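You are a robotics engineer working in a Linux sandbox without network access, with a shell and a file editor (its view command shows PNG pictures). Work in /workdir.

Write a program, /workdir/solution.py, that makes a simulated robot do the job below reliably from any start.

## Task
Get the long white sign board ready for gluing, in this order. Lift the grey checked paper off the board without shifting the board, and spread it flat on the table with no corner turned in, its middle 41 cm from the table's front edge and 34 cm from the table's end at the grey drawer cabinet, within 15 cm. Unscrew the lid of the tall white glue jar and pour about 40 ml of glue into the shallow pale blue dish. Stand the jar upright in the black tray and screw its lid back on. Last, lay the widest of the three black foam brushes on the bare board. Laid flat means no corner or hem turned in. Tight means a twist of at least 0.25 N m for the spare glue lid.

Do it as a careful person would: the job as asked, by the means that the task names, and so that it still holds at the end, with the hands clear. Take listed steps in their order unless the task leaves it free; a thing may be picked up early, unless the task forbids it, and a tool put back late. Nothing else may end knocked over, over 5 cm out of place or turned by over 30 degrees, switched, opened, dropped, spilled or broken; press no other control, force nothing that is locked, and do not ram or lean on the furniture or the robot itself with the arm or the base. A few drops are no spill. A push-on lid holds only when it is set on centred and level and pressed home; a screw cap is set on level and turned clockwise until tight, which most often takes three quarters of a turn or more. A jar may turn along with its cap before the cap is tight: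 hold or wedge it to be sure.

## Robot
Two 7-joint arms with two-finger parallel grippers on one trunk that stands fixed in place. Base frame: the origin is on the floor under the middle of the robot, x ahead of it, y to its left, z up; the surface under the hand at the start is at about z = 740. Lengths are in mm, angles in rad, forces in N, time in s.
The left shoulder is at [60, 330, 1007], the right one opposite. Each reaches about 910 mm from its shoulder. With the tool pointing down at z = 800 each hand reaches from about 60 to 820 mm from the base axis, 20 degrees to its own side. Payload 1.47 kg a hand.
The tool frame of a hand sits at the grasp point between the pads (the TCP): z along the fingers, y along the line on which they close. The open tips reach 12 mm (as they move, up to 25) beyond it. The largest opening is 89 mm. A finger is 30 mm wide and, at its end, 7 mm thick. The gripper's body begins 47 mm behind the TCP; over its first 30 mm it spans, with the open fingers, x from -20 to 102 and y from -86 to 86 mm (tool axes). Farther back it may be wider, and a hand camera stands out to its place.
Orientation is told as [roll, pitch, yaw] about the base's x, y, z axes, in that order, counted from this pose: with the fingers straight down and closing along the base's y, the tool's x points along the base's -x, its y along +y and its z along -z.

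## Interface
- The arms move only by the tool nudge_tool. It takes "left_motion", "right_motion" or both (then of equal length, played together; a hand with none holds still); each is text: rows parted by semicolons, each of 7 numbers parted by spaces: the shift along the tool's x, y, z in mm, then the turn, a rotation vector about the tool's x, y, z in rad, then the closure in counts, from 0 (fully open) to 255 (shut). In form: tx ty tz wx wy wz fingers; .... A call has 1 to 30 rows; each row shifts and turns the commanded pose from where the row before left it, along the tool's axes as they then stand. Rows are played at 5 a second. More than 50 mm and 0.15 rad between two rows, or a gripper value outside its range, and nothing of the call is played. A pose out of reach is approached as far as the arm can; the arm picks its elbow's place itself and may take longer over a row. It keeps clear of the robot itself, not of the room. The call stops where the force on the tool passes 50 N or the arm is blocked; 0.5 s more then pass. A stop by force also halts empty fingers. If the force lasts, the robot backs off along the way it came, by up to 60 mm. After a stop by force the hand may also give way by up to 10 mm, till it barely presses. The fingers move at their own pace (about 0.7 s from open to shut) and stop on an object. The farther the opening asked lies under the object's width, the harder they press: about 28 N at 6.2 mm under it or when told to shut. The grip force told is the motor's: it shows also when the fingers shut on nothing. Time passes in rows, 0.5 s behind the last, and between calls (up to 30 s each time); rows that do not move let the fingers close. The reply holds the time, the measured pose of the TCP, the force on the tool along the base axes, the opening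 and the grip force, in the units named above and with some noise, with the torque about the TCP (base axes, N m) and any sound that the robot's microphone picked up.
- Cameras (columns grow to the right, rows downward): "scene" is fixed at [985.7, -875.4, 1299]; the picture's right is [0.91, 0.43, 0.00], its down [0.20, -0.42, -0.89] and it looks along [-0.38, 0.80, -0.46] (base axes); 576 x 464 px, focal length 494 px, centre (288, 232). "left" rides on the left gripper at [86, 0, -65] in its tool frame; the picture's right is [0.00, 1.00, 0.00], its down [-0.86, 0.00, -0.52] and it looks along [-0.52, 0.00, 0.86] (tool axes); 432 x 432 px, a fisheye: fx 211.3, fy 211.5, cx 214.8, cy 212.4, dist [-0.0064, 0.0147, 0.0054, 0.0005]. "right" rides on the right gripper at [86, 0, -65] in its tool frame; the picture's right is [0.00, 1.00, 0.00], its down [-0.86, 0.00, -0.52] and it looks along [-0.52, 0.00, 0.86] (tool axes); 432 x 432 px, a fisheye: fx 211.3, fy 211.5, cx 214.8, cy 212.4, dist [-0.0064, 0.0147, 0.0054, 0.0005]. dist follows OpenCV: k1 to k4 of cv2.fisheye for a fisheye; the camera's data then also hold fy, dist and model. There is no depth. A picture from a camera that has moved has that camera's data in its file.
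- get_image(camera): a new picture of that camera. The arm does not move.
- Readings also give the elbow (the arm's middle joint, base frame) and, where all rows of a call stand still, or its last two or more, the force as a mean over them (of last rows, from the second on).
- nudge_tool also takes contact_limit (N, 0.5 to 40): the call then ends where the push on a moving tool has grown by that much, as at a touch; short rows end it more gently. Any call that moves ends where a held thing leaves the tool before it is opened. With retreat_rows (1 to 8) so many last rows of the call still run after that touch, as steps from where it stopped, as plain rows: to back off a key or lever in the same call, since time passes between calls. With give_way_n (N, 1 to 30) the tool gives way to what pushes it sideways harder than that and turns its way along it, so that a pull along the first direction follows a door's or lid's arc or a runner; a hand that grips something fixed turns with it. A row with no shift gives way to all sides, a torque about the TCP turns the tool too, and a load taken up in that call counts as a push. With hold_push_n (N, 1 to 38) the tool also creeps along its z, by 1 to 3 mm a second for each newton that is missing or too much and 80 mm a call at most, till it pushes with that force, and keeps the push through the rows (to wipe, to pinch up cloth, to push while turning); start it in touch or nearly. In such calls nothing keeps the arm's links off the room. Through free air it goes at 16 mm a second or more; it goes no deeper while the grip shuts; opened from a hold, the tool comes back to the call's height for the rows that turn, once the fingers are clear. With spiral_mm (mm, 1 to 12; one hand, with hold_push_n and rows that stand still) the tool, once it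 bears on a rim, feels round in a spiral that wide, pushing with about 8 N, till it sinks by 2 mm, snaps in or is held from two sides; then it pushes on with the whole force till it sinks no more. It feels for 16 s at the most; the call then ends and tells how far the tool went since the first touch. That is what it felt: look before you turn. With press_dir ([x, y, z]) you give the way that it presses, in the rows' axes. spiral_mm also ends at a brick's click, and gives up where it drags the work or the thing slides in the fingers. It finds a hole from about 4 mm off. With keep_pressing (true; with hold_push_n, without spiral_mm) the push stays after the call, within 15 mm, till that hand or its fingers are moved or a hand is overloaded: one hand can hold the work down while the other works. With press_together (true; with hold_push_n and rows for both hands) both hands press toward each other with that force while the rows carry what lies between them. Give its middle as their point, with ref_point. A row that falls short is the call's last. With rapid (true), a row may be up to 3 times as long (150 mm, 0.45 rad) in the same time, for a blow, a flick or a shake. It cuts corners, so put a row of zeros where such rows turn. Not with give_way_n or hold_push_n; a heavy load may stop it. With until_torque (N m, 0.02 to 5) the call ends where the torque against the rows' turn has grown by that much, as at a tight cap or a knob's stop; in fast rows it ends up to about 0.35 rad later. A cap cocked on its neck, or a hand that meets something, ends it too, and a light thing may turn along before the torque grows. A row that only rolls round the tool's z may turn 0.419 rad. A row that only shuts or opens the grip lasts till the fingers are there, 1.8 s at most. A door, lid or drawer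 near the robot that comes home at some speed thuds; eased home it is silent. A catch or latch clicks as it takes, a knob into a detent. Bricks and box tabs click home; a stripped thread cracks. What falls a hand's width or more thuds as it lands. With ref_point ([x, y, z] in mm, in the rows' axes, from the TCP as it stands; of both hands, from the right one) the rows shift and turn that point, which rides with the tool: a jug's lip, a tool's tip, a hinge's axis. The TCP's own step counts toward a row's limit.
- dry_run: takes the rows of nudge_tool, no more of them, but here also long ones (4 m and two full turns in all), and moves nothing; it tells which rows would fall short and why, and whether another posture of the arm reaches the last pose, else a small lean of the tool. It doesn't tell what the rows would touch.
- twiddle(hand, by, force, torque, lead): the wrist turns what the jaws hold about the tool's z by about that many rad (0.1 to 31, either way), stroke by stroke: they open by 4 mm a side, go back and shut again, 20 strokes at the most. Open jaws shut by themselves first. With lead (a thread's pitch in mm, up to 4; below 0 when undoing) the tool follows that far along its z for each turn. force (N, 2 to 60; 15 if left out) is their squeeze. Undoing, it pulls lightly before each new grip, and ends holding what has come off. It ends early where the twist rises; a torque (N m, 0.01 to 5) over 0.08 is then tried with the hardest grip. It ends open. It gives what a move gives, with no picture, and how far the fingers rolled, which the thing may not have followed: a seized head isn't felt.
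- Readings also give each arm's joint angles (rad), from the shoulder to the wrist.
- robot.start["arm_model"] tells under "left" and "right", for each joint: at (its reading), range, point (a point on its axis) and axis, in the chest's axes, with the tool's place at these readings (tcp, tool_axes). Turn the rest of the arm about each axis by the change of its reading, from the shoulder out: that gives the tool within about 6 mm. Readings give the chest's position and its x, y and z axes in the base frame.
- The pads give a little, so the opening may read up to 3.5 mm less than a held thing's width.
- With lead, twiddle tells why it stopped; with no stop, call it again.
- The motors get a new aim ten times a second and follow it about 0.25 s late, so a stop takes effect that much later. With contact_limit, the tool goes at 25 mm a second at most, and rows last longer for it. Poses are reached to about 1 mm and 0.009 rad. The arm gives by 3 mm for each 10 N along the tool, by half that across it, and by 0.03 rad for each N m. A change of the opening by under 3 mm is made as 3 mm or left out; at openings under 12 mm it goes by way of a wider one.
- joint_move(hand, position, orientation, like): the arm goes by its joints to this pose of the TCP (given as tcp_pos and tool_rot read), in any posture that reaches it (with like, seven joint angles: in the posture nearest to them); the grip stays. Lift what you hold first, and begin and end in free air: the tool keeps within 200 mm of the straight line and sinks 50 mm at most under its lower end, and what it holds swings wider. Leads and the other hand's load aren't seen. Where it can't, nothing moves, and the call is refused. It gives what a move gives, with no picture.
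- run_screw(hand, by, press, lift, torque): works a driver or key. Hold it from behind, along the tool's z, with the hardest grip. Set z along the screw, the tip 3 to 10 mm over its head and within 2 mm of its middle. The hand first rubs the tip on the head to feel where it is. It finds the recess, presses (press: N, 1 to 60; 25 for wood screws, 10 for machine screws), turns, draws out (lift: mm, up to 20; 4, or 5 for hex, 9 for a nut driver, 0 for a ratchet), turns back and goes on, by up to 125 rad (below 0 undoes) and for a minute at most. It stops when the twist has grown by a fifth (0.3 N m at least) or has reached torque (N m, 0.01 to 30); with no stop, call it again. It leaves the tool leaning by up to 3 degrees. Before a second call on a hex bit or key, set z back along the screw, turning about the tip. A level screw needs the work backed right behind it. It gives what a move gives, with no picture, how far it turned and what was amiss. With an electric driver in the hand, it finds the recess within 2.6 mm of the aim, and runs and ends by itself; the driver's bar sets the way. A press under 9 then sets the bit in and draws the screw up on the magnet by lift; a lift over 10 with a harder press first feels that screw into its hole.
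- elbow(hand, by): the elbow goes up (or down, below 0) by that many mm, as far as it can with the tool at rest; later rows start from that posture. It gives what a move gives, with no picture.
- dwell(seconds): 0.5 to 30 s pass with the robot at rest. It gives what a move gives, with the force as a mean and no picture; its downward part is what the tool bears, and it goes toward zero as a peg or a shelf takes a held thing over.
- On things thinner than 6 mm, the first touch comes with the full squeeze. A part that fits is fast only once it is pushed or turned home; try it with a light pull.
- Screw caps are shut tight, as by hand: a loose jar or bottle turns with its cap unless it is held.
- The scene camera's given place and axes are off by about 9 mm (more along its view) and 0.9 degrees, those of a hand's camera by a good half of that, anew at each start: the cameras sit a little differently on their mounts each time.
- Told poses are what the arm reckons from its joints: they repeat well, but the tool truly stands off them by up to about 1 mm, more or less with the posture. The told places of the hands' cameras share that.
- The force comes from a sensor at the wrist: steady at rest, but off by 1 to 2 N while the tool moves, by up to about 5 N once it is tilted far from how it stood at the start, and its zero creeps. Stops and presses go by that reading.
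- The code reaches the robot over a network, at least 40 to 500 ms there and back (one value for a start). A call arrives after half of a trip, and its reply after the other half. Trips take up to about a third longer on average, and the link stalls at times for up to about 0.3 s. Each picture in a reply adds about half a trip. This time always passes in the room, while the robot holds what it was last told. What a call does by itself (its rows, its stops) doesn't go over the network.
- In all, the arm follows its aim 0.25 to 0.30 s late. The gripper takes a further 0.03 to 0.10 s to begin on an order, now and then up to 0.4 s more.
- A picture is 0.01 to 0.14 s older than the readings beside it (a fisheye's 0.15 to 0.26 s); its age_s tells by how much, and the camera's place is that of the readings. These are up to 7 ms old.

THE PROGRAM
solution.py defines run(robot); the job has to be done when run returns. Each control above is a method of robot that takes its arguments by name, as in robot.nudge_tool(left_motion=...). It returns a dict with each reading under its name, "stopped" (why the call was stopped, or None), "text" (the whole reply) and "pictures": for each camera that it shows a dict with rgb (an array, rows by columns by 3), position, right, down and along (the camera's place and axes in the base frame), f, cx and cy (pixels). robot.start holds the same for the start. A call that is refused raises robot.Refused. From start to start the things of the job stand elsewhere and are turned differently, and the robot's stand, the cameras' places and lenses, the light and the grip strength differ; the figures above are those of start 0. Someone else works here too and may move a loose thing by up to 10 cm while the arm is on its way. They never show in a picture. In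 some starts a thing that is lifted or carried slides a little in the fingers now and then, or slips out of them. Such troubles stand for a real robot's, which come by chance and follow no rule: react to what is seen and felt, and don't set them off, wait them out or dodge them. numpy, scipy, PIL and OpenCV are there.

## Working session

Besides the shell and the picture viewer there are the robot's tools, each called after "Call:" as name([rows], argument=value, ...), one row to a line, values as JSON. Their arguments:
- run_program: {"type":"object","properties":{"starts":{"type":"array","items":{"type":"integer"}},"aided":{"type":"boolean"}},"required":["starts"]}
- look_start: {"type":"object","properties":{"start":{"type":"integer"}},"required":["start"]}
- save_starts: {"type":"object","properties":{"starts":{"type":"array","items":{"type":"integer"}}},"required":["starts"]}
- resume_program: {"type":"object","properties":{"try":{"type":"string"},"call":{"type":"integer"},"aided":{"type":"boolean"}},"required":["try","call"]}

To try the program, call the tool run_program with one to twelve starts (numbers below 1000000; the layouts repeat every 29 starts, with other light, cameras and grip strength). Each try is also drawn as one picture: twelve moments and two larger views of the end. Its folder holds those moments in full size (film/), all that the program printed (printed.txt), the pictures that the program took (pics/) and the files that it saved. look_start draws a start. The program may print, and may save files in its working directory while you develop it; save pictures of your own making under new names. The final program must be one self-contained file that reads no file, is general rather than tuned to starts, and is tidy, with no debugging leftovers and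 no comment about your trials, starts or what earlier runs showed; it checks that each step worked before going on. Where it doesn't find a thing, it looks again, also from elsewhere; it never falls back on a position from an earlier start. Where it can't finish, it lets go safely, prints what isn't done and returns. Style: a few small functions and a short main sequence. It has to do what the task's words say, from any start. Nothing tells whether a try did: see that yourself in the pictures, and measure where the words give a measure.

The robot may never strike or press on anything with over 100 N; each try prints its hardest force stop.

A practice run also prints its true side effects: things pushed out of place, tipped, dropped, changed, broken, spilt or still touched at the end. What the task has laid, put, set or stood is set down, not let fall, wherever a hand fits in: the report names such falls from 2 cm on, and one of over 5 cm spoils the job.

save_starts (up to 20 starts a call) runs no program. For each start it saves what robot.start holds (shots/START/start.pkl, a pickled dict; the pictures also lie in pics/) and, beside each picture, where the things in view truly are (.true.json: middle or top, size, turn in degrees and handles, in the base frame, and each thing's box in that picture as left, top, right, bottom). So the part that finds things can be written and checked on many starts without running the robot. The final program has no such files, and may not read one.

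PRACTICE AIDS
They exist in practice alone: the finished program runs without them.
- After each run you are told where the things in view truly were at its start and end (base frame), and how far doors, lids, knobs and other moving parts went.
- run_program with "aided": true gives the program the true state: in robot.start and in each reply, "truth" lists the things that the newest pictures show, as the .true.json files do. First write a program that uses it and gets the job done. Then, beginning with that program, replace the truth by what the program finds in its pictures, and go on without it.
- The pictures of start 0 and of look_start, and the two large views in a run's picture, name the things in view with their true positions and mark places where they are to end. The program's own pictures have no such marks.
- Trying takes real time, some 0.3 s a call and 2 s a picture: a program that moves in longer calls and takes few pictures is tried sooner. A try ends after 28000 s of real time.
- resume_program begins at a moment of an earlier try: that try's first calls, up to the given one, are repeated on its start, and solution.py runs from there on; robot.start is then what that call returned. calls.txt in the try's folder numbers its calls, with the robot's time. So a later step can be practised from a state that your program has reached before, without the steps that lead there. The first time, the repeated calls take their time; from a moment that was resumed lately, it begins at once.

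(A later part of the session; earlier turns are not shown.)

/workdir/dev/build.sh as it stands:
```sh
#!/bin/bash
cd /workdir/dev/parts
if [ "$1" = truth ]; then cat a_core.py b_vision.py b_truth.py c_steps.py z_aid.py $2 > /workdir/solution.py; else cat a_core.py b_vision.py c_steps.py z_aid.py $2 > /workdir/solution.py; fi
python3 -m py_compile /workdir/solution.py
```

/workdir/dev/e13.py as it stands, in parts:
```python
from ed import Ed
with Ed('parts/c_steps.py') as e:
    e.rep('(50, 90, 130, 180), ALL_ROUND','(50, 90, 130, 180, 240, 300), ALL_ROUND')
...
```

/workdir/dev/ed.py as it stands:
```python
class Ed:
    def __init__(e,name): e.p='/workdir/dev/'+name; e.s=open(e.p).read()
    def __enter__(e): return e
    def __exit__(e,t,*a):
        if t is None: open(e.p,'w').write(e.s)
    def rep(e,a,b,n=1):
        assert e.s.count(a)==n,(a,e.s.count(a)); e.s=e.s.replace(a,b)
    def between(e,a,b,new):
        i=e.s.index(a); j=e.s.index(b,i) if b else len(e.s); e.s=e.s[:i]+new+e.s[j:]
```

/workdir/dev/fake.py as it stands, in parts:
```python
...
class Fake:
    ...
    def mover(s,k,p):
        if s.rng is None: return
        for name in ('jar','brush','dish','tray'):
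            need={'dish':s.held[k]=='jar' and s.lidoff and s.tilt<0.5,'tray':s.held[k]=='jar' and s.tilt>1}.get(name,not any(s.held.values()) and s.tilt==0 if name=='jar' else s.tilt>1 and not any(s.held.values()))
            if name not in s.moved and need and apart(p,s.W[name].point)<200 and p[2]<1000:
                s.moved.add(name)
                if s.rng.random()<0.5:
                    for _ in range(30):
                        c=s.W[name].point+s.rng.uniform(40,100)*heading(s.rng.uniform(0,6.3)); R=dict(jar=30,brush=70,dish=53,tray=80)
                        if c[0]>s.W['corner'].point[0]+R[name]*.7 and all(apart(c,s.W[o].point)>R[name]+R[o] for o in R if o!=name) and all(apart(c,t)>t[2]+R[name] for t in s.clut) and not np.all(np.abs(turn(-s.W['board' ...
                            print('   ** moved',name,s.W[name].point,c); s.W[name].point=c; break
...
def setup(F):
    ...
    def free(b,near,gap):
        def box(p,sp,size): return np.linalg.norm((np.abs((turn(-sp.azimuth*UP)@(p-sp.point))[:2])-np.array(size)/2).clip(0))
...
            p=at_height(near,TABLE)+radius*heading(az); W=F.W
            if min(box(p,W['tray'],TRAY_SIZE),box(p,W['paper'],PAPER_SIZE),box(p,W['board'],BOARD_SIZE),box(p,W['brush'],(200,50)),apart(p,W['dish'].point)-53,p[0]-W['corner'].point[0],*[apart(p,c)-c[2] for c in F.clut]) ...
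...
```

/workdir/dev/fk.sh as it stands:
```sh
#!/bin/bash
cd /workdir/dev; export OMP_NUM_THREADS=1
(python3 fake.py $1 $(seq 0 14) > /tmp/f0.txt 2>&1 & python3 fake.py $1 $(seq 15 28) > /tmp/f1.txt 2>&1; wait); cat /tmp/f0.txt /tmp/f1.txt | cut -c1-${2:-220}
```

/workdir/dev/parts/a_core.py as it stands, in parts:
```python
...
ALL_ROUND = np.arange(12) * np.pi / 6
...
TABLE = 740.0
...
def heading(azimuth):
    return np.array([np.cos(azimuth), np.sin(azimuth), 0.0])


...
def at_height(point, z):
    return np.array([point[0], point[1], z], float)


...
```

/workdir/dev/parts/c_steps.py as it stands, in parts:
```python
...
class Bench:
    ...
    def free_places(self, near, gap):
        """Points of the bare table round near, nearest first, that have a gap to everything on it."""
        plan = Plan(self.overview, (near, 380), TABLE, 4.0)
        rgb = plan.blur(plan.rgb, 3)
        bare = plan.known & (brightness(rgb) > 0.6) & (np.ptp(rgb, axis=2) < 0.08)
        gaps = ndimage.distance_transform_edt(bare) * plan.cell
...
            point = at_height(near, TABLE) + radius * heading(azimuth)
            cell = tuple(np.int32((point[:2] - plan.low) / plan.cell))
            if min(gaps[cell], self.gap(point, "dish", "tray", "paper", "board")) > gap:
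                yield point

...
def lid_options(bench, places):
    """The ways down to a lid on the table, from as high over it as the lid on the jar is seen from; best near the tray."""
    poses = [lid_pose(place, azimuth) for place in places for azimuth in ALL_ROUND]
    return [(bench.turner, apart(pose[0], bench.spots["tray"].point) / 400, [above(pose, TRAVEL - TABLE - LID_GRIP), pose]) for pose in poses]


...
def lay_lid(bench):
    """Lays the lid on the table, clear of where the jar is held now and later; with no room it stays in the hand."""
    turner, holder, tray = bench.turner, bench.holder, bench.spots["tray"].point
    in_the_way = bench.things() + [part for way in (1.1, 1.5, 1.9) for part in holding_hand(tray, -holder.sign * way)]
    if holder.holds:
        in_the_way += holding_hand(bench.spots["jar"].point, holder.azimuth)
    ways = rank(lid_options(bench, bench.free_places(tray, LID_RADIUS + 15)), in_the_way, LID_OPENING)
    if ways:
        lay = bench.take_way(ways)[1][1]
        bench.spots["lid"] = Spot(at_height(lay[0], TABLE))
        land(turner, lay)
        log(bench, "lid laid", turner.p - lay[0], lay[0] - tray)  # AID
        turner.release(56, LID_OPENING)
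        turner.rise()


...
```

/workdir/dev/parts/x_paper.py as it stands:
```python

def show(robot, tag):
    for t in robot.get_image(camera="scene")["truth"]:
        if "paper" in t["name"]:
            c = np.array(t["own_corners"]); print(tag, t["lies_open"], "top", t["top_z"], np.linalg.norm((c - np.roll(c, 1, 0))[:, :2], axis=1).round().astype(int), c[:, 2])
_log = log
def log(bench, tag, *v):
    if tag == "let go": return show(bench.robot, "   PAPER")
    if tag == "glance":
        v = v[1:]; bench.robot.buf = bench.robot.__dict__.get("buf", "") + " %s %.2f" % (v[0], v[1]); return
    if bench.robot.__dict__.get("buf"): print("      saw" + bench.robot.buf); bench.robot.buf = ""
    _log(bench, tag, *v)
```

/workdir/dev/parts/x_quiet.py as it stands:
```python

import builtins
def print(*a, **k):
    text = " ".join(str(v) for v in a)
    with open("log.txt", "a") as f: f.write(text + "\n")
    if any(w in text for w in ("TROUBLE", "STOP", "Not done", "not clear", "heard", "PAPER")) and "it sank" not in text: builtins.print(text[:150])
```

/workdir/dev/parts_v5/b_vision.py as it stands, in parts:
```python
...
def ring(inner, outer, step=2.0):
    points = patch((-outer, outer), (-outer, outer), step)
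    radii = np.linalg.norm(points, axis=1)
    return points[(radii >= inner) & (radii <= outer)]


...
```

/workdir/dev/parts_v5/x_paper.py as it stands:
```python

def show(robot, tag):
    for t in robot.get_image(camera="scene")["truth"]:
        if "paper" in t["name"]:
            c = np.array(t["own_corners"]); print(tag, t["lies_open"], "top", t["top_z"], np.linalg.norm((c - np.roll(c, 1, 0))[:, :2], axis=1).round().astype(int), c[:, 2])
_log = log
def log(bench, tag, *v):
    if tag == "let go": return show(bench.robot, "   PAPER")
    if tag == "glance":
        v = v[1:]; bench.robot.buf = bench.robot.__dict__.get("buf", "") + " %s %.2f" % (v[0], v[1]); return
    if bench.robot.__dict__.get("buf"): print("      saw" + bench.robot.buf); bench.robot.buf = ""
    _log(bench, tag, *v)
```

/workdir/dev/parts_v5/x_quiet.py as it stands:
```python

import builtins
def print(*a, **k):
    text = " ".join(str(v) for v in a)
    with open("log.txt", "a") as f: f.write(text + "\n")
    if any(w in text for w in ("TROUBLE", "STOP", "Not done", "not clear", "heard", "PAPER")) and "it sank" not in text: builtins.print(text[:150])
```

```bash
cd /workdir/dev; cat > e14.py <<'E'
from ed import Ed
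with Ed('parts/c_steps.py') as e:
    e.rep('''        for radius, azimuth in itertools.product((50, 90, 130, 180, 240, 300), ALL_ROUND):
            point = at_height(near, TABLE) + radius * heading(azimuth)
''','''        for offset in sorted(ring(40, 315, 45), key=np.linalg.norm):
            point = at_height(near[:2] + offset, TABLE)
''')
    e.rep('(near, 380)','(near, 400)')
    e.rep('bench.spots["tray"].point) / 400','bench.spots["tray"].point) / 250')
with Ed('fake.py') as e:
    e.rep("""for radius,az in itertools.product((50,90,130,180,240,300),np.arange(12)*np.pi/6):
            p=at_height(near,TABLE)+radius*heading(az); W=F.W""","""for off in sorted(ring(40,315,45),key=np.linalg.norm):
            p=at_height(near[:2]+off,TABLE); W=F.W""")
E
python3 e14.py; bash build.sh dev; KEYS="TROUBLE,lid laid,hold plan" bash fk.sh 0
```

```text
0 | t351 calls 166 cpu6 gap45 | hold plan left 0.7 -1.3 [0. 0. 0.] | lid laid [-0. -0.  0.] [   0. -315.   23.]
1 | t356 calls 169 cpu7 gap89 | hold plan right 0.74 1.5 [0. 0. 0.] | lid laid [ 0. -0.  0.] [ 45. 225.  23.]
2 | t377 calls 179 cpu15 gap90 | hold plan right 0.36 0.9 [45. 90.  0.] | lid laid [ 0. -0. -0.] [90. 90. 23.]
3 | t353 calls 167 cpu6 gap92 | hold plan left 0.76 -1.7 [0. 0. 0.] | lid laid [ 0. -0.  0.] [135. -45.  23.]
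4 | t353 calls 168 cpu8 gap87 | hold plan right 0.76 1.5 [0. 0. 0.] | lid laid [-0. -0.  0.] [  0. 135.  23.]
5 | t350 calls 167 cpu7 gap99 | hold plan left 0.76 -1.3 [0. 0. 0.] | lid laid [-0.  0.  0.] [   0. -135.   23.]
6 | t349 calls 165 cpu5 gap56 | hold plan right 0.76 1.7 [0. 0. 0.] | lid laid [0. 0. 0.] [ 45. 135.  23.]
7 | t349 calls 165 cpu6 gap82 | hold plan right 0.76 1.7 [0. 0. 0.] | lid laid [-0.  0. -0.] [135.  45.  23.]
8 | t352 calls 165 cpu6 gap80 | hold plan left 0.61 -1.7 [0. 0. 0.] | lid laid [-0.  0.  0.] [ 90. -90.  23.]
9 | t352 calls 168 cpu6 gap26 | hold plan right 0.63 1.9 [0. 0. 0.] | lid laid [-0. -0. -0.] [90. 90. 23.]
10 | t349 calls 165 cpu6 gap99 | hold plan left 0.43 -1.3 [0. 0. 0.] | lid laid [-0.  0. -0.] [270.   0.  23.]
11 | t352 calls 165 cpu6 gap70 | hold plan left 0.35 -1.3 [0. 0. 0.] | lid laid [-0.  0.  0.] [180.  45.  23.]
12 | t352 calls 166 cpu5 gap99 | hold plan left 0.45 -1.7 [0. 0. 0.] | lid laid [ 0. -0.  0.] [  90. -180.   23.]
13 | t353 calls 167 cpu5 gap27 | hold plan left 0.76 -1.5 [0. 0. 0.] | lid laid [0. 0. 0.] [ 90. -90.  23.]
14 | t349 calls 165 cpu5 gap99 | hold plan left 0.65 -1.7 [0. 0. 0.] | lid laid [ 0. -0. -0.] [ 90. -90.  23.]
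15 | t350 calls 165 cpu6 gap99 | hold plan left 0.56 -1.5 [0. 0. 0.] | lid laid [ 0. -0. -0.] [  90. -135.   23.]
16 | t347 calls 164 cpu6 gap97 | hold plan left 0.54 -1.7 [0. 0. 0.] | lid laid [-0.  0.  0.] [180. -45.  23.]
17 | t351 calls 165 cpu6 gap86 | hold plan left 0.76 -1.5 [0. 0. 0.] | lid laid [0. 0. 0.] [270.   0.  23.]
18 | t352 calls 166 cpu6 gap98 | hold plan left 0.76 -1.5 [0. 0. 0.] | lid laid [-0.  0. -0.] [180. -45.  23.]
19 | t353 calls 167 cpu6 gap98 | hold plan left 0.68 -1.5 [0. 0. 0.] | lid laid [ 0. -0. -0.] [ 135. -135.   23.]
20 | t350 calls 165 cpu6 gap46 | hold plan left 0.59 -1.7 [0. 0. 0.] | lid laid [0. 0. 0.] [   0. -135.   23.]
21 | t377 calls 179 cpu6 gap82 | hold plan left 0.7 -2.1 [  0. -45.   0.] | lid laid [-0. -0.  0.] [  90. -270.   23.]
22 | t351 calls 164 cpu6 gap42 | hold plan left 0.58 -1.5 [0. 0. 0.] | lid laid [-0. -0.  0.] [  45. -135.   23.]
23 | t352 calls 169 cpu8 gap37 | hold plan right 0.4 1.3 [0. 0. 0.] | lid laid [-0. -0. -0.] [90. 90. 23.]
24 | t352 calls 167 cpu6 gap95 | hold plan left 0.66 -1.3 [0. 0. 0.] | lid laid [ 0. -0.  0.] [   0. -135.   23.]
25 | t351 calls 167 cpu6 gap82 | hold plan right 0.51 1.7 [0. 0. 0.] | lid laid [0. 0. 0.] [  0. 270.  23.]
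26 | t351 calls 166 cpu6 gap99 | hold plan left 0.41 -1.5 [0. 0. 0.] | lid laid [-0. -0. -0.] [  45. -135.   23.]
27 | t351 calls 166 cpu6 gap45 | hold plan left 0.6 -1.5 [0. 0. 0.] | lid laid [ 0.  0. -0.] [   0. -135.   23.]
28 | t348 calls 165 cpu6 gap99 | hold plan left 0.51 -1.3 [0. 0. 0.] | lid laid [ 0. -0. -0.] [   0. -180.   23.]
```

```bash
cd /workdir/dev; sed -i 's/bench.free_places(tray, LID_RADIUS + 15)/bench.free_places(tray, LID_RADIUS + 24)/' parts/c_steps.py; bash build.sh dev; KEYS="TROUBLE,lid laid" bash fk.sh 0 | sed 's/calls.*gap/gap/; s/lid laid \[[^]]*\]//' | paste - - - ; KEYS="TROUBLE" bash fk.sh 1 300 | grep -v "^[0-9]* | t[0-9]* calls [0-9]* cpu[0-9]* gap[0-9]*$"
```

```text
0 | t351 gap45 |  [   0. -315.   23.]	1 | t356 gap89 |  [ 45. 225.  23.]	2 | t377 gap90 |  [ 45. 135.  23.]
3 | t353 gap92 |  [180.   0.  23.]	4 | t353 gap87 |  [  0. 135.  23.]	5 | t350 gap99 |  [   0. -135.   23.]
6 | t349 gap56 |  [ 45. 135.  23.]	7 | t349 gap82 |  [ 45. 135.  23.]	8 | t352 gap80 |  [ 90. -90.  23.]
9 | t352 gap26 |  [90. 90. 23.]	10 | t349 gap99 |  [   0. -180.   23.]	11 | t352 gap70 |  [180.  90.  23.]
12 | t352 gap99 |  [180. -90.  23.]	13 | t353 gap27 |  [ 90. -90.  23.]	14 | t349 gap99 |  [135. -45.  23.]
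15 | t350 gap99 |  [  90. -135.   23.]	16 | t347 gap97 |  [180. -45.  23.]	17 | t351 gap86 |  [270.   0.  23.]
18 | t352 gap98 |  [180. -45.  23.]	19 | t353 gap98 |  [ 135. -135.   23.]	20 | t350 gap46 |  [   0. -135.   23.]
21 | t377 gap82 |  [  45. -270.   23.]	22 | t351 gap42 |  [  45. -135.   23.]	23 | t352 gap37 |  [90. 90. 23.]
24 | t352 gap95 |  [225. 135.  23.]	25 | t352 gap82 |  [225.  45.  23.]	26 | t351 gap99 |  [  45. -135.   23.]
27 | t351 gap45 |  [   0. -135.   23.]	28 | t348 gap99 |  [   0. -180.   23.]	
0 | t365 calls 172 cpu12 gap79 | TROUBLE pour the dish has been moved
1 | t426 calls 200 cpu10 gap89 | TROUBLE screw_on the lid slipped out of the fingers
2 | t460 calls 213 cpu29 gap63 | TROUBLE open_jar the jar is not where it was | TROUBLE open_jar the lid slipped out of the fingers | TROUBLE screw_on the lid is not where it was
3 | t507 calls 223 cpu14 gap92 | TROUBLE open_jar the jar is not where it was | TROUBLE stand_jar the tray has been moved | TROUBLE screw_on the lid slipped out of the fingers | TROUBLE screw_on no arm has a clear way there | Not done (no arm has a clear way there): screw the lid on, lay the brush o
4 | t366 calls 174 cpu7 gap87 | TROUBLE pour the dish has been moved
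5 | t482 calls 214 cpu10 gap99 | TROUBLE pour the dish has been moved | TROUBLE stand_jar the tray has been moved | TROUBLE screw_on no arm has a clear way there | Not done (no arm has a clear way there): screw the lid on, lay the brush on the board.
6 | t545 calls 239 cpu12 gap48 | TROUBLE open_jar the lid slipped out of the fingers | TROUBLE stand_jar the tray has been moved | TROUBLE screw_on the lid is not where it was | TROUBLE screw_on the lid slipped out of the fingers | TROUBLE screw_on no arm has a clear way there | Not done (no arm has
8 | t484 calls 212 cpu9 gap80 | TROUBLE pour the dish has been moved | TROUBLE stand_jar the tray has been moved | TROUBLE screw_on no arm has a clear way there | Not done (no arm has a clear way there): screw the lid on, lay the brush on the board.
9 | t497 calls 218 cpu10 gap26 | TROUBLE stand_jar the tray has been moved | TROUBLE screw_on no arm has a clear way there | Not done (no arm has a clear way there): screw the lid on, lay the brush on the board.
10 | t416 calls 194 cpu9 gap99 | TROUBLE screw_on the lid slipped out of the fingers
11 | t374 calls 174 cpu6 gap70 | TROUBLE open_jar the jar is not where it was | TROUBLE stand_jar the tray has been moved
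12 | t468 calls 216 cpu14 gap96 | TROUBLE open_jar the jar is not where it was | TROUBLE open_jar the lid slipped out of the fingers | TROUBLE stand_jar the tray has been moved | TROUBLE screw_on the lid is not where it was
13 | t375 calls 176 cpu10 gap27 | TROUBLE open_jar the jar is not where it was | TROUBLE pour the dish has been moved
14 | t420 calls 194 cpu11 gap99 | TROUBLE open_jar the lid slipped out of the fingers | TROUBLE screw_on the lid is not where it was
15 | t587 calls 266 cpu8 gap99 | TROUBLE screw_on the lid slipped out of the fingers
16 | t648 calls 293 cpu11 gap70 | TROUBLE open_jar the jar is not where it was | TROUBLE open_jar the lid slipped out of the fingers | TROUBLE pour the dish has been moved | TROUBLE screw_on the lid is not where it was | TROUBLE screw_on the lid slipped out of the fingers
17 | t436 calls 200 cpu7 gap86 | TROUBLE open_jar the lid slipped out of the fingers | TROUBLE stand_jar the tray has been moved | TROUBLE screw_on the lid is not where it was
18 | t365 calls 172 cpu7 gap98 | TROUBLE pour the dish has been moved
19 | t495 calls 229 cpu7 gap98 | TROUBLE stand_jar the tray has been moved | TROUBLE screw_on the lid slipped out of the fingers
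20 | t421 calls 194 cpu8 gap-4 | TROUBLE open_jar the lid slipped out of the fingers | TROUBLE screw_on the lid is not where it was
21 | t541 calls 248 cpu10 gap57 | TROUBLE open_jar the lid slipped out of the fingers | TROUBLE screw_on the lid is not where it was | TROUBLE screw_on the lid slipped out of the fingers
22 | t566 calls 246 cpu11 gap73 | TROUBLE open_jar the lid slipped out of the fingers | TROUBLE screw_on the lid is not where it was | TROUBLE screw_on the lid slipped out of the fingers | TROUBLE screw_on no arm has a clear way there | Not done (no arm has a clear way there): screw the lid on, lay 
23 | t460 calls 214 cpu11 gap37 | TROUBLE open_jar the lid slipped out of the fingers | TROUBLE pour the dish has been moved | TROUBLE stand_jar the tray has been moved | TROUBLE screw_on the lid is not where it was
25 | t366 calls 173 cpu9 gap83 | TROUBLE pour the dish has been moved
26 | t372 calls 175 cpu12 gap81 | TROUBLE open_jar the jar is not where it was | TROUBLE pour the dish has been moved
27 | t438 calls 203 cpu9 gap-4 | TROUBLE open_jar the jar is not where it was | TROUBLE pour the dish has been moved | TROUBLE screw_on the lid slipped out of the fingers
28 | t362 calls 171 cpu9 gap99 | TROUBLE pour the dish has been moved
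```

```bash
cd /workdir/dev; sed -i "s/R=dict(jar=30,brush=70,dish=53,tray=80)/R=dict(jar=30,brush=70,dish=53,tray=80,**({'lid':25} if 'lid' in s.W else {}))/" fake.py; bash build.sh dev "x_paper.py x_quiet.py"
```

```text
(no output)
```

Call:
run_program(starts=[59,67,70,47,48,50,51,52,53,54], aided=true)

```text
start 59: the program ran to its end; ended at 751 s after 329 calls; force stops 0; side effects: spare glue jar/cap on the floor; picture: runs/057_start59/film.png
truly, at the start (base frame, mm): long gingham paper middle [1006.0, -165.0, 745.0], its own corners [[1144.0, -244.0, 745.0], [1148.0, -94.0, 745.0], [868.0, -86.0, 745.0], [864.0, -236.0, 745.0]], 100% lying open; left of the table top [635.0, 120.0, 740.0], turned -90.0 degrees; spare glue jar middle [379.0, -195.0, 788.0], turned 172.0 degrees; glue dish middle [480.0, -110.0, 757.0], turned -90.0 degrees; black drip tray top [262.0, -320.0, 743.0], turned -2.0 degrees; wide foam brush middle [320.0, -523.0, 746.0], turned -168.0 degrees; long sign board middle [919.0, -167.0, 742.0], turned 92.0 degrees; spare glue lid middle [379.0, -195.0, 832.0], turned 172.0 degrees; black drip tray middle [262.0, -321.0, 748.0], turned -2.0 degrees; house-shaped wooden box middle [643.0, -489.0, 758.0], turned -130.0 degrees; red house plaque middle [639.0, -493.0, 749.0], turned -130.0 degrees; wide foam brush head middle [243.0, -540.0, 747.0]; black candle holder middle [737.0, -480.0, 799.0], turned -90.0 degrees; blue rag middle [589.0, 366.0, 743.0], its own corners [[507.0, 436.0, 743.0], [519.0, 289.0, 743.0], [665.0, 297.0, 746.0], [654.0, 444.0, 743.0]], 100% lying open
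truly, at the end (base frame, mm): long gingham paper middle [630.0, 147.0, 744.0], its own corners [[770.0, 73.0, 740.0], [768.0, 223.0, 740.0], [489.0, 215.0, 745.0], [490.0, 77.0, 745.0]], 100% lying open; left of the table top [635.0, 120.0, 740.0], turned -90.0 degrees; spare glue jar middle [262.0, -321.0, 792.0], turned 157.0 degrees; glue dish middle [480.0, -110.0, 757.0], turned -90.0 degrees; black drip tray top [262.0, -320.0, 743.0], turned -2.0 degrees; wide foam brush middle [320.0, -523.0, 746.0], turned -168.0 degrees; long sign board middle [919.0, -167.0, 742.0], turned 92.0 degrees; wide foam brush head middle [243.0, -540.0, 747.0]; black drip tray middle [262.0, -321.0, 748.0], turned -2.0 degrees
   PAPER 1.0 top 757.0 [280 150 279 138] [740. 740. 745. 745.]
   call 145 joint_move STOP stopped (left hand): the held thing left the tool; the commanded pose is now the measured one
   call 145 heard thud
 347.1 #145 TROUBLE screw_on the lid slipped out of the fingers
   call 146 heard thud
 457.8 #195 TROUBLE screw_on no arm has a clear way there
 513.1 #219 TROUBLE screw_on no arm has a clear way there
 577.8 #248 TROUBLE screw_on no arm has a clear way there
 628.5 #271 TROUBLE screw_on no arm has a clear way there
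 686.5 #298 TROUBLE screw_on no arm has a clear way there
 750.8 #326 TROUBLE screw_on no arm has a clear way there
Not done (no arm has a clear way there): screw the lid on, lay the brush on the board.

start 67: the program ran to its end; ended at 595 s after 300 calls; force stops 0; side effects: spare glue jar tipped; picture: runs/057_start67/film.png
truly, at the start (base frame, mm): long gingham paper middle [943.0, -105.0, 745.0], its own corners [[1086.0, -175.0, 745.0], [1080.0, -25.0, 745.0], [800.0, -36.0, 745.0], [806.0, -186.0, 745.0]], 100% lying open; left of the table top [685.0, 170.0, 740.0], turned -90.0 degrees; spare glue jar middle [504.0, -180.0, 788.0], turned 81.0 degrees; glue dish middle [530.0, -60.0, 757.0], turned -90.0 degrees; black drip tray top [341.0, -62.0, 743.0], turned 81.0 degrees; wide foam brush middle [416.0, -233.0, 746.0], turned 112.0 degrees; long sign board middle [856.0, -113.0, 742.0], turned 96.0 degrees; spare glue lid middle [504.0, -180.0, 832.0], turned 81.0 degrees; wide foam brush head middle [386.0, -160.0, 747.0]; black drip tray middle [342.0, -62.0, 748.0], turned 81.0 degrees
truly, at the end (base frame, mm): long gingham paper middle [684.0, 187.0, 745.0], its own corners [[824.0, 114.0, 740.0], [822.0, 264.0, 740.0], [544.0, 254.0, 751.0], [544.0, 116.0, 741.0]], 100% lying open; left of the table top [685.0, 170.0, 740.0], turned -90.0 degrees; spare glue jar middle [378.0, -40.0, 775.0], turned -69.0 degrees; glue dish middle [530.0, -60.0, 757.0], turned -90.0 degrees; black drip tray top [334.0, -117.0, 743.0], turned 65.0 degrees; wide foam brush middle [763.0, -121.0, 756.0], turned -174.0 degrees; long sign board middle [858.0, -114.0, 746.0], turned 96.0 degrees
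   PAPER 1.0 top 759.0 [280 150 278 138] [740. 740. 751. 741.]
 285.8 #142 TROUBLE screw_on the jar is not where it was
 323.8 #163 TROUBLE screw_on the jar is not where it was
 368.3 #187 TROUBLE screw_on the jar is not where it was
   call 264 nudge_tool STOP stopped in row 4 (right hand): the held thing left the tool; the commanded pose is now the measured one
 520.5 #264 TROUBLE move_brush the brush slipped out of the fingers

start 70: the program ran to its end; ended at 496 s after 236 calls; force stops 0; side effects: none; picture: runs/057_start70/film.png
truly, at the start (base frame, mm): long gingham paper middle [816.0, -235.0, 745.0], its own corners [[679.0, -154.0, 745.0], [673.0, -304.0, 745.0], [952.0, -316.0, 745.0], [959.0, -166.0, 745.0]], 100% lying open; left of the table top [635.0, 70.0, 740.0], turned -90.0 degrees; spare glue jar middle [248.0, -442.0, 788.0], turned -40.0 degrees; glue dish middle [480.0, -160.0, 757.0], turned -90.0 degrees; black drip tray top [306.0, -186.0, 743.0], turned -71.0 degrees; wide foam brush middle [352.0, -292.0, 746.0], turned 176.0 degrees; long sign board middle [903.0, -234.0, 742.0], turned -89.0 degrees; spare glue lid middle [248.0, -442.0, 832.0], turned -40.0 degrees; wide foam brush head middle [273.0, -286.0, 747.0]; black drip tray middle [305.0, -186.0, 748.0], turned -71.0 degrees; house-shaped wooden box middle [643.0, -539.0, 758.0], turned -130.0 degrees; red house plaque middle [639.0, -543.0, 749.0], turned -130.0 degrees
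truly, at the end (base frame, mm): long gingham paper middle [624.0, 99.0, 747.0], its own corners [[480.0, 160.0, 740.0], [486.0, 27.0, 741.0], [765.0, 29.0, 740.0], [760.0, 179.0, 740.0]], 99% lying open; left of the table top [635.0, 70.0, 740.0], turned -90.0 degrees; spare glue jar middle [306.0, -185.0, 792.0], turned -52.0 degrees; glue dish middle [480.0, -160.0, 757.0], turned -90.0 degrees; black drip tray top [306.0, -186.0, 743.0], turned -71.0 degrees; wide foam brush middle [742.0, -237.0, 751.0], turned 0.0 degrees; long sign board middle [903.0, -234.0, 742.0], turned -89.0 degrees; house-shaped wooden box middle [643.0, -539.0, 758.0], turned -130.0 degrees; red house plaque middle [639.0, -543.0, 749.0], turned -130.0 degrees
  58.8 #24 TROUBLE move_paper the paper did not come along
   PAPER 0.99 top 765.0 [281 133 279 150] [740. 741. 740. 740.]

start 47: the program ran to its end; ended at 455 s after 226 calls; force stops 0; side effects: none; picture: runs/057_start47/film.png
truly, at the start (base frame, mm): long gingham paper middle [792.0, -176.0, 745.0], its own corners [[682.0, -61.0, 745.0], [635.0, -204.0, 745.0], [902.0, -290.0, 745.0], [948.0, -148.0, 745.0]], 100% lying open; left of the table top [635.0, 120.0, 740.0], turned -90.0 degrees; spare glue jar middle [385.0, -457.0, 788.0], turned -78.0 degrees; glue dish middle [480.0, -110.0, 757.0], turned -90.0 degrees; black drip tray top [318.0, -194.0, 743.0], turned -136.0 degrees; wide foam brush middle [315.0, -368.0, 746.0], turned 38.0 degrees; long sign board middle [876.0, -198.0, 742.0], turned -105.0 degrees; spare glue lid middle [385.0, -457.0, 832.0], turned -78.0 degrees; wide foam brush head middle [376.0, -319.0, 747.0]; house-shaped wooden box middle [643.0, -489.0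, 758.0], turned -130.0 degrees; red house plaque middle [639.0, -493.0, 749.0], turned -130.0 degrees; black candle holder middle [737.0, -480.0, 799.0], turned -90.0 degrees; black drip tray middle [317.0, -193.0, 748.0], turned -136.0 degrees; masking tape roll middle [818.0, -462.0, 849.0], turned -55.0 degrees; round foam dauber head middle [802.0, -472.0, 804.0]; short foam dauber head middle [817.0, -442.0, 793.0]
truly, at the end (base frame, mm): long gingham paper middle [623.0, 140.0, 744.0], its own corners [[711.0, 267.0, 742.0], [562.0, 276.0, 740.0], [526.0, 24.0, 740.0], [673.0, -6.0, 740.0]], 97% lying open; left of the table top [635.0, 120.0, 740.0], turned -90.0 degrees; spare glue jar middle [315.0, -193.0, 792.0], turned -114.0 degrees; glue dish middle [480.0, -110.0, 757.0], turned -90.0 degrees; black drip tray top [318.0, -194.0, 743.0], turned -136.0 degrees; wide foam brush middle [788.0, -176.0, 752.0], turned 166.0 degrees; long sign board middle [876.0, -198.0, 743.0], turned -105.0 degrees
  56.7 #23 TROUBLE move_paper the paper did not come along
   PAPER 0.97 top 762.0 [276 149 255 150] [742. 740. 740. 740.]

start 48: the program ran to its end; ended at 499 s after 216 calls; force stops 0; side effects: none; picture: runs/057_start48/film.png
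truly, at the start (base frame, mm): long gingham paper middle [988.0, -175.0, 745.0], its own corners [[1128.0, -251.0, 745.0], [1128.0, -101.0, 745.0], [848.0, -99.0, 745.0], [848.0, -249.0, 745.0]], 100% lying open; left of the table top [685.0, 170.0, 740.0], turned -90.0 degrees; spare glue jar middle [357.0, -319.0, 788.0], turned 60.0 degrees; glue dish middle [530.0, -60.0, 757.0], turned -90.0 degrees; black drip tray top [345.0, -30.0, 743.0], turned 87.0 degrees; wide foam brush middle [449.0, -366.0, 746.0], turned -114.0 degrees; long sign board middle [901.0, -179.0, 742.0], turned 93.0 degrees; spare glue lid middle [357.0, -319.0, 832.0], turned 60.0 degrees; black drip tray middle [346.0, -30.0, 748.0], turned 87.0 degrees; wide foam brush head middle [417.0, -438.0, 747.0]
truly, at the end (base frame, mm): long gingham paper middle [661.0, 212.0, 748.0], its own corners [[815.0, 177.0, 740.0], [774.0, 321.0, 740.0], [508.0, 236.0, 747.0], [543.0, 114.0, 747.0]], 97% lying open; left of the table top [685.0, 170.0, 740.0], turned -90.0 degrees; spare glue jar middle [344.0, -31.0, 792.0], turned 60.0 degrees; glue dish middle [530.0, -60.0, 757.0], turned -90.0 degrees; black drip tray top [345.0, -30.0, 743.0], turned 87.0 degrees; wide foam brush middle [733.0, -184.0, 751.0], turned 2.0 degrees; long sign board middle [901.0, -179.0, 742.0], turned 93.0 degrees
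   PAPER 0.97 top 771.0 [279 150 279 127] [740. 740. 747. 747.]

start 50: the program ran to its end; ended at 458 s after 218 calls; force stops 0; side effects: none; picture: runs/057_start50/film.png
truly, at the start (base frame, mm): long gingham paper middle [772.0, -70.0, 745.0], its own corners [[645.0, 25.0, 745.0], [623.0, -124.0, 745.0], [900.0, -165.0, 745.0], [922.0, -16.0, 745.0]], 100% lying open; left of the table top [635.0, 170.0, 740.0], turned -90.0 degrees; spare glue jar middle [474.0, -197.0, 788.0], turned 116.0 degrees; glue dish middle [480.0, -60.0, 757.0], turned -90.0 degrees; black drip tray top [287.0, -115.0, 743.0], turned -47.0 degrees; wide foam brush middle [403.0, -325.0, 746.0], turned 159.0 degrees; long sign board middle [859.0, -78.0, 742.0], turned -95.0 degrees; spare glue lid middle [474.0, -197.0, 832.0], turned 116.0 degrees; wide foam brush head middle [329.0, -297.0, 747.0]; black drip tray middle [286.0, -116.0, 748.0], turned -47.0 degrees; house-shaped wooden box middle [643.0, -439.0, 758.0], turned -130.0 degrees
truly, at the end (base frame, mm): long gingham paper middle [639.0, 172.0, 743.0], its own corners [[719.0, 307.0, 740.0], [569.0, 308.0, 740.0], [554.0, 44.0, 740.0], [703.0, 29.0, 740.0]], 100% lying open; left of the table top [635.0, 170.0, 740.0], turned -90.0 degrees; spare glue jar middle [283.0, -116.0, 792.0], turned 123.0 degrees; glue dish middle [480.0, -60.0, 757.0], turned -90.0 degrees; black drip tray top [287.0, -115.0, 743.0], turned -47.0 degrees; wide foam brush middle [761.0, -72.0, 751.0], turned 175.0 degrees; long sign board middle [859.0, -78.0, 742.0], turned -95.0 degrees
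   PAPER 1.0 top 759.0 [278 150 264 150] [740. 740. 740. 740.]

start 51: the program ran to its end; ended at 491 s after 224 calls; force stops 0; side effects: none; picture: runs/057_start51/film.png
truly, at the start (base frame, mm): long gingham paper middle [746.0, -179.0, 745.0], its own corners [[620.0, -83.0, 745.0], [596.0, -230.0, 745.0], [872.0, -276.0, 745.0], [897.0, -128.0, 745.0]], 100% lying open; left of the table top [635.0, 170.0, 740.0], turned -90.0 degrees; spare glue jar middle [471.0, -339.0, 788.0], turned -73.0 degrees; glue dish middle [480.0, -60.0, 757.0], turned -90.0 degrees; black drip tray top [277.0, -248.0, 743.0], turned 179.0 degrees; wide foam brush middle [427.0, -415.0, 746.0], turned -16.0 degrees; long sign board middle [833.0, -189.0, 742.0], turned -96.0 degrees; spare glue lid middle [471.0, -339.0, 832.0], turned -73.0 degrees; wide foam brush head middle [502.0, -437.0, 747.0]; house-shaped wooden box middle [643.0, -439.0, 758.0], turned -130.0 degrees; red house plaque middle [639.0, -443.0, 749.0], turned -130.0 degrees; black candle holder middle [737.0, -430.0, 799.0], turned -90.0 degrees; masking tape roll middle [818.0, -412.0, 849.0], turned -55.0 degrees; round foam dauber head middle [802.0, -422.0, 804.0]; black drip tray middle [277.0, -247.0, 748.0], turned 179.0 degrees
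truly, at the end (base frame, mm): long gingham paper middle [633.0, 192.0, 744.0], its own corners [[717.0, 322.0, 740.0], [567.0, 326.0, 740.0], [539.0, 77.0, 740.0], [686.0, 48.0, 740.0]], 97% lying open; left of the table top [635.0, 170.0, 740.0], turned -90.0 degrees; spare glue jar middle [280.0, -247.0, 792.0], turned -97.0 degrees; glue dish middle [480.0, -60.0, 757.0], turned -90.0 degrees; black drip tray top [277.0, -248.0, 743.0], turned 180.0 degrees; wide foam brush middle [734.0, -183.0, 751.0], turned -4.0 degrees; long sign board middle [834.0, -189.0, 742.0], turned -96.0 degrees; spare glue lid middle [280.0, -247.0, 836.0], turned -148.0 degrees
  60.1 #23 TROUBLE move_paper the paper did not come along
   PAPER 0.97 top 764.0 [276 150 251 150] [740. 740. 740. 740.]

start 52: the program ran to its end; ended at 517 s after 235 calls; force stops 0; side effects: none; picture: runs/057_start52/film.png
truly, at the start (base frame, mm): long gingham paper middle [705.0, -235.0, 745.0], its own corners [[566.0, -158.0, 745.0], [564.0, -308.0, 745.0], [844.0, -313.0, 745.0], [846.0, -163.0, 745.0]], 100% lying open; left of the table top [635.0, 170.0, 740.0], turned -90.0 degrees; spare glue jar middle [456.0, -172.0, 788.0], turned -123.0 degrees; glue dish middle [480.0, -60.0, 757.0], turned -90.0 degrees; black drip tray top [325.0, -32.0, 743.0], turned -133.0 degrees; wide foam brush middle [314.0, -370.0, 746.0], turned -50.0 degrees; long sign board middle [792.0, -232.0, 742.0], turned -87.0 degrees; spare glue lid middle [456.0, -172.0, 832.0], turned -123.0 degrees; wide foam brush head middle [365.0, -430.0, 747.0]; black drip tray middle [324.0, -31.0, 748.0], turned -133.0 degrees; house-shaped wooden box middle [643.0, -439.0, 758.0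], turned -130.0 degrees; red house plaque middle [639.0, -443.0, 749.0], turned -130.0 degrees; black candle holder middle [737.0, -430.0, 799.0], turned -90.0 degrees; masking tape roll middle [818.0, -412.0, 849.0], turned -55.0 degrees; round foam dauber head middle [802.0, -422.0, 804.0]
truly, at the end (base frame, mm): long gingham paper middle [624.0, 190.0, 744.0], its own corners [[712.0, 320.0, 742.0], [562.0, 330.0, 741.0], [532.0, 67.0, 740.0], [680.0, 44.0, 740.0]], 99% lying open; left of the table top [635.0, 170.0, 740.0], turned -90.0 degrees; spare glue jar middle [324.0, -34.0, 792.0], turned -88.0 degrees; glue dish middle [480.0, -60.0, 757.0], turned -90.0 degrees; black drip tray top [325.0, -32.0, 743.0], turned -133.0 degrees; wide foam brush middle [699.0, -227.0, 751.0], turned -178.0 degrees; long sign board middle [793.0, -232.0, 742.0], turned -87.0 degrees
   PAPER 0.99 top 760.0 [278 150 265 150] [742. 741. 740. 740.]
 433.1 #199 TROUBLE move_brush the brush is not where it was

start 53: the program ran to its end; ended at 426 s after 210 calls; force stops 0; side effects: none; picture: runs/057_start53/film.png
truly, at the start (base frame, mm): long gingham paper middle [870.0, -154.0, 745.0], its own corners [[714.0, -123.0, 745.0], [758.0, -266.0, 745.0], [1026.0, -185.0, 745.0], [982.0, -41.0, 745.0]], 100% lying open; left of the table top [635.0, 170.0, 740.0], turned -90.0 degrees; spare glue jar middle [459.0, -258.0, 788.0], turned -177.0 degrees; glue dish middle [480.0, -60.0, 757.0], turned -90.0 degrees; black drip tray top [303.0, -94.0, 743.0], turned 152.0 degrees; wide foam brush middle [461.0, -431.0, 746.0], turned 149.0 degrees; long sign board middle [952.0, -124.0, 742.0], turned -70.0 degrees; spare glue lid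 middle [459.0, -258.0, 832.0], turned -177.0 degrees; wide foam brush head middle [394.0, -390.0, 747.0]; house-shaped wooden box middle [643.0, -439.0, 758.0], turned -130.0 degrees; red house plaque middle [639.0, -443.0, 749.0], turned -130.0 degrees; black drip tray middle [304.0, -93.0, 748.0], turned 152.0 degrees; black candle holder middle [737.0, -430.0, 799.0], turned -90.0 degrees; masking tape roll middle [818.0, -412.0, 849.0], turned -55.0 degrees; round foam dauber head middle [802.0, -422.0, 804.0]; short foam dauber head middle [817.0, -392.0, 793.0]
truly, at the end (base frame, mm): long gingham paper middle [623.0, 178.0, 745.0], its own corners [[483.0, 246.0, 743.0], [482.0, 113.0, 744.0], [762.0, 103.0, 740.0], [762.0, 253.0, 740.0]], 99% lying open; left of the table top [635.0, 170.0, 740.0], turned -90.0 degrees; spare glue jar middle [302.0, -92.0, 792.0], turned 160.0 degrees; glue dish middle [480.0, -60.0, 757.0], turned -90.0 degrees; black drip tray top [304.0, -94.0, 743.0], turned 152.0 degrees; wide foam brush middle [871.0, -155.0, 751.0], turned -160.0 degrees; long sign board middle [952.0, -124.0, 742.0], turned -70.0 degrees
   PAPER 0.99 top 761.0 [279 133 280 150] [743. 744. 740. 740.]

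start 54: the program ran to its end; ended at 473 s after 220 calls; force stops 0; side effects: none; picture: runs/057_start54/film.png
truly, at the start (base frame, mm): long gingham paper middle [956.0, -121.0, 745.0], its own corners [[1113.0, -143.0, 745.0], [1062.0, -2.0, 745.0], [799.0, -99.0, 745.0], [851.0, -240.0, 745.0]], 100% lying open; left of the table top [635.0, 120.0, 740.0], turned -90.0 degrees; spare glue jar middle [355.0, -71.0, 788.0], turned -42.0 degrees; glue dish middle [480.0, -110.0, 757.0], turned -90.0 degrees; black drip tray top [272.0, -263.0, 743.0], turned 8.0 degrees; wide foam brush middle [462.0, -594.0, 746.0], turned 144.0 degrees; long sign board middle [876.0, -155.0, 742.0], turned 114.0 degrees; spare glue lid middle [355.0, -71.0, 832.0], turned -42.0 degrees; black drip tray middle [272.0, -265.0, 748.0], turned 8.0 degrees; wide foam brush head middle [398.0, -547.0, 747.0]
truly, at the end (base frame, mm): long gingham paper middle [628.0, 151.0, 746.0], its own corners [[768.0, 78.0, 740.0], [766.0, 228.0, 740.0], [486.0, 217.0, 744.0], [491.0, 83.0, 759.0]], 100% lying open; left of the table top [635.0, 120.0, 740.0], turned -90.0 degrees; spare glue jar middle [268.0, -266.0, 792.0], turned -63.0 degrees; glue dish middle [480.0, -110.0, 757.0], turned -90.0 degrees; black drip tray top [272.0, -263.0, 743.0], turned 8.0 degrees; wide foam brush middle [792.0, -192.0, 752.0], turned -156.0 degrees; long sign board middle [876.0, -155.0, 743.0], turned 114.0 degrees; spare glue lid middle [268.0, -266.0, 836.0], turned -84.0 degrees
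   PAPER 1.0 top 763.0 [277 150 280 134] [740. 740. 744. 759.]
```

```bash
cd /workdir/runs; sed -n '/lid laid/,$p' 057_start59/log.txt | cut -c1-230 | head -40; echo; sed -n '/lid laid/,$p' 057_start67/log.txt | cut -c1-230
```

```text
 211.6 #78 lid laid [0.23 0.41 0.8 ] [ 45. 225.  23.]
      saw dish(-0.9 -1.8) 0.81
 266.3 #110 puddle 63 4.28 (15.6, 51.9, 0.7)
 275.4 #116 puddle 66 15.49 (31.3, 51.9, 0.71)
 283.8 #119 puddle 73.64 40.63 (42.0, 51.8, 0.66)
 290.4 #122 puddle 45 42.55 (42.2, 51.7, 0.67)
   call 145 joint_move STOP stopped (left hand): the held thing left the tool; the commanded pose is now the measured one
   call 145 heard thud
      saw tray(+1.4 +0.2) 0.82 lid(-0.4 +0.1) 1.09
 347.1 #145 TROUBLE screw_on the lid slipped out of the fingers
   call 146 heard thud
 367.8 #153 fell back? 0.32 None
      saw lid:NONE 0.39 lid:NONE 0.34 lid:NONE 0.36
 403.2 #174 survey [0.5] lid(+167.2 -17.0)
      saw jar(+0.1 +3.5) 0.66
 411.1 #177 hold plan right 0.51 1.3 [0. 0. 0.]
      saw jar(+0.6 +0.5) 0.89 jar(+0.3 +0.1) 0.89 jar(+0.5 +0.4) 0.91
 426.3 #185 calibrated [-2.2   2.57  6.77] [0.03] jar(+0.2 +0.4)
 457.8 #195 TROUBLE screw_on no arm has a clear way there
      saw lid(+166.9 -15.2) 0.54 jar(+0.4 +3.8) 0.65
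 466.5 #201 hold plan right 0.38 1.5 [0. 0. 0.]
      saw jar(+0.7 +0.9) 0.91 jar(+0.7 +0.7) 0.90 jar(+0.5 +1.0) 0.91
 481.7 #209 calibrated [-2.19  2.36  7.03] [0.02] jar(+0.4 +0.8)
 513.1 #219 TROUBLE screw_on no arm has a clear way there
      saw lid:NONE 0.47 lid(+176.1 -19.0) 0.56 jar(-0.0 +3.9) 0.61
 528.8 #228 hold plan right 0.34 1.1 [0. 0. 0.]
      saw jar(-0.3 +0.8) 0.87 jar(+0.2 +1.0) 0.95 jar(-0.0 +0.6) 0.93
 543.8 #236 calibrated [-1.98  2.36  5.46] [0.] jar(+0.5 +0.6)
 577.8 #248 TROUBLE screw_on no arm has a clear way there
      saw lid(+178.6 -23.4) 0.53 jar(+0.5 +3.7) 0.63
 586.7 #254 hold plan right 0.32 1.5 [0. 0. 0.]
      saw jar(+1.2 +0.6) 0.88 jar(+0.8 +0.2) 0.88 jar(+1.0 +0.6) 0.92
 601.5 #262 calibrated [-2.35  2.38  7.  ] [0.01] jar(+0.7 +0.5)
 628.5 #271 TROUBLE screw_on no arm has a clear way there
      saw lid:NONE 0.40 lid:NONE 0.50 lid(+172.3 -15.7) 0.60 jar(+0.3 +3.8) 0.63
 644.7 #281 hold plan right 0.32 1.5 [0. 0. 0.]
      saw jar(+0.2 +0.8) 0.89 jar(+0.6 +0.6) 0.90 jar(+0.6 +0.5) 0.92
 659.4 #289 calibrated [-2.19  2.58  6.46] [0.07] jar(+0.7 +0.7)
 686.5 #298 TROUBLE screw_on no arm has a clear way there
      saw lid:NONE 0.36 lid(+179.6 -15.8) 0.57 jar(+0.5 +4.0) 0.64

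 182.2 #75 lid laid [-0.27  0.75  0.4 ] [90. 90. 23.]
      saw dish(+2.5 -2.4) 0.85
 219.7 #104 puddle 60 2.4 (12.2, 51.5, 0.7)
 226.0 #110 puddle 63 8.89 (23.8, 51.5, 0.62)
 233.1 #113 puddle 72.98 24.89 (39.2, 51.9, 0.72)
 238.2 #116 puddle 45 24.34 (38.8, 51.7, 0.7)
      saw tray(+3.2 +0.4) 0.81 lid(+2.2 +0.8) 0.97 jar:NONE 0.56
 285.8 #142 TROUBLE screw_on the jar is not where it was
      saw jar(+1.1 +0.9) 0.75
 299.3 #149 hold plan right 0.65 1.7 [0. 0. 0.]
      saw jar(+1.9 +1.1) 0.92 jar(+0.5 +0.3) 0.97 jar(+1.5 +0.8) 0.83
 305.9 #155 calibrated [12.76  0.22 -5.55] [0.2] jar(+0.9 +1.5)
   call 162 joint_move MOVED spare glue lid [ 398.  431. 1034.] -> [346. -64. 960.] tilt 1 in hand [-3.  1. 16.] -> [-3. -0. 10.]
      saw jar:NONE 0.55
 323.8 #163 TROUBLE screw_on the jar is not where it was
      saw jar(-2.0 +5.2) 0.71
 338.0 #170 hold plan right 0.64 1.7 [0. 0. 0.]
      saw jar(+0.2 +1.1) 0.93 jar(+3.2 +1.0) 0.95 jar(+0.6 +1.1) 0.73
 348.4 #177 calibrated [ 6.71 -1.18  3.4 ] [0.08] jar(+2.2 -1.1)
   call 178 joint_move MOVED spare glue lid [341. -55. 960.] -> [ 397.  432. 1044.] tilt 1 in hand [-3. -0. 10.] -> [-2.  0.  6.]
      saw jar:NONE 0.56
 368.3 #187 TROUBLE screw_on the jar is not where it was
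      saw jar(-1.3 +4.4) 0.77
 383.0 #194 hold plan right 0.64 1.7 [0. 0. 0.]
      saw jar(+3.2 -0.5) 0.90 jar(+2.3 -2.0) 0.94 jar(+3.1 -1.3) 0.88
 392.3 #201 calibrated [ 8.7  -0.72  0.29] [0.93] jar(+2.6 -0.6)
   call 202 joint_move MOVED spare glue lid [345. -55. 965.] -> [ 398.  431. 1052.] tilt 1 in hand [-2. -0.  5.] -> [-3.  0. -2.]
   call 207 nudge_tool MOVED spare glue jar [349. -60. 792.] -> [352. -59. 792.] tilt 0 in hand [-9. -3. 12.] -> [-9.  0. 13.]
      saw jar(+1.1 +2.4) 0.60
 422.1 #219 lid set 8.3 [-0.42 -0.41 -9.6 ]
   call 220 nudge_tool MOVED spare glue lid [353. -59. 847.] -> [352. -59. 839.] tilt 0 in hand [-2. -0. -2.] -> [-1. -2.  7.]
 474.9 #241 screw 6.27 854.9 49.9 [-0.01 -0.11  0.48]
      true spare glue lid [352.0, -59.0, 837.0] 94.0 0 [829.0, 844.0]
      saw board(+0.2 +7.0) 0.98 brush(-3.0 +11.3) 0.96 brush(-5.2 +7.2) 0.97
 519.0 #263 slide [ -0. -18.   0.] -4.51
   call 264 nudge_tool STOP stopped in row 4 (right hand): the held thing left the tool; the commanded pose is now the measured one
   call 264 nudge_tool MOVED spare glue jar [352. -59. 792.] -> [350. -63. 792.] tilt 0 in hand [149.   9.  25.] -> [162.  14.  29.]
   call 264 nudge_tool MOVED wide foam brush [ 415. -232.  745.] -> [ 435. -231.  746.] tilt 1 in hand [-41.  -0.  16.] -> [-31.  26.  18.]
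   call 264 nudge_tool MOVED black drip tray [343. -63. 748.] -> [341. -67. 748.] tilt 0 in hand [136.  -1.  67.] -> [149.   4.  71.]
   call 264 nudge_tool MOVED spare glue lid [352. -59. 836.] -> [350. -63. 836.] tilt 0 in hand [162.  10. -17.] -> [175.  14. -14.]
 520.5 #264 TROUBLE move_brush the brush slipped out of the fingers
   call 281 nudge_tool MOVED wide foam brush [ 435. -231.  746.] -> [ 439. -229.  746.] tilt 1 in hand [ 6.  5. 28.] -> [ 7. -0. 27.]
      saw board(+0.6 +1.2) 0.99 brush(-2.5 +9.2) 0.97 brush(+2.4 +4.8) 0.97
 557.8 #281 slide [ -0. -18.   0.] 2.28
   call 282 nudge_tool MOVED spare glue jar [350. -63. 792.] -> [353. -74. 792.] tilt 0 in hand [-158.  -22.  -73.] -> [-162.  -29.  -72.]
   call 282 nudge_tool MOVED black drip tray [341. -67. 748.] -> [344. -77. 748.] tilt 0 in hand [-173.  -12.  -32.] -> [-177.  -20.  -31.]
   call 282 nudge_tool MOVED spare glue lid [350. -63. 836.] -> [353. -74. 836.] tilt 0 in hand [-145.  -21. -115.] -> [-149.  -28. -114.]
   call 283 nudge_tool MOVED spare glue jar [353. -74. 792.] -> [378. -40. 776.] tilt 101 in hand [-162.  -29.  -72.] -> [-212.  -69.   66.]
   call 283 nudge_tool MOVED black drip tray [344. -77. 748.] -> [ 335. -117.  751.] tilt 4 in hand [-177.  -20.  -31.] -> [-182.   10.  102.]
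   call 283 nudge_tool MOVED spare glue lid [353. -74. 836.] -> [397.  -2. 768.] tilt 101 in hand [-149.  -28. -114.] -> [-234. -106.   68.]
   call 284 nudge_tool MOVED black drip tray [ 335. -117.  751.] -> [ 335. -118.  748.] tilt 0 in hand [-182.   10.  102.] -> [-202.   11.  170.]
   call 288 nudge_tool MOVED long sign board [ 856. -113.  742.] -> [ 857. -113.  745.] tilt 1 in hand [89.  1. 82.] -> [94.  1. 64.]
 571.8 #288 brush down 9.9 [0.7  0.15 2.44]
```

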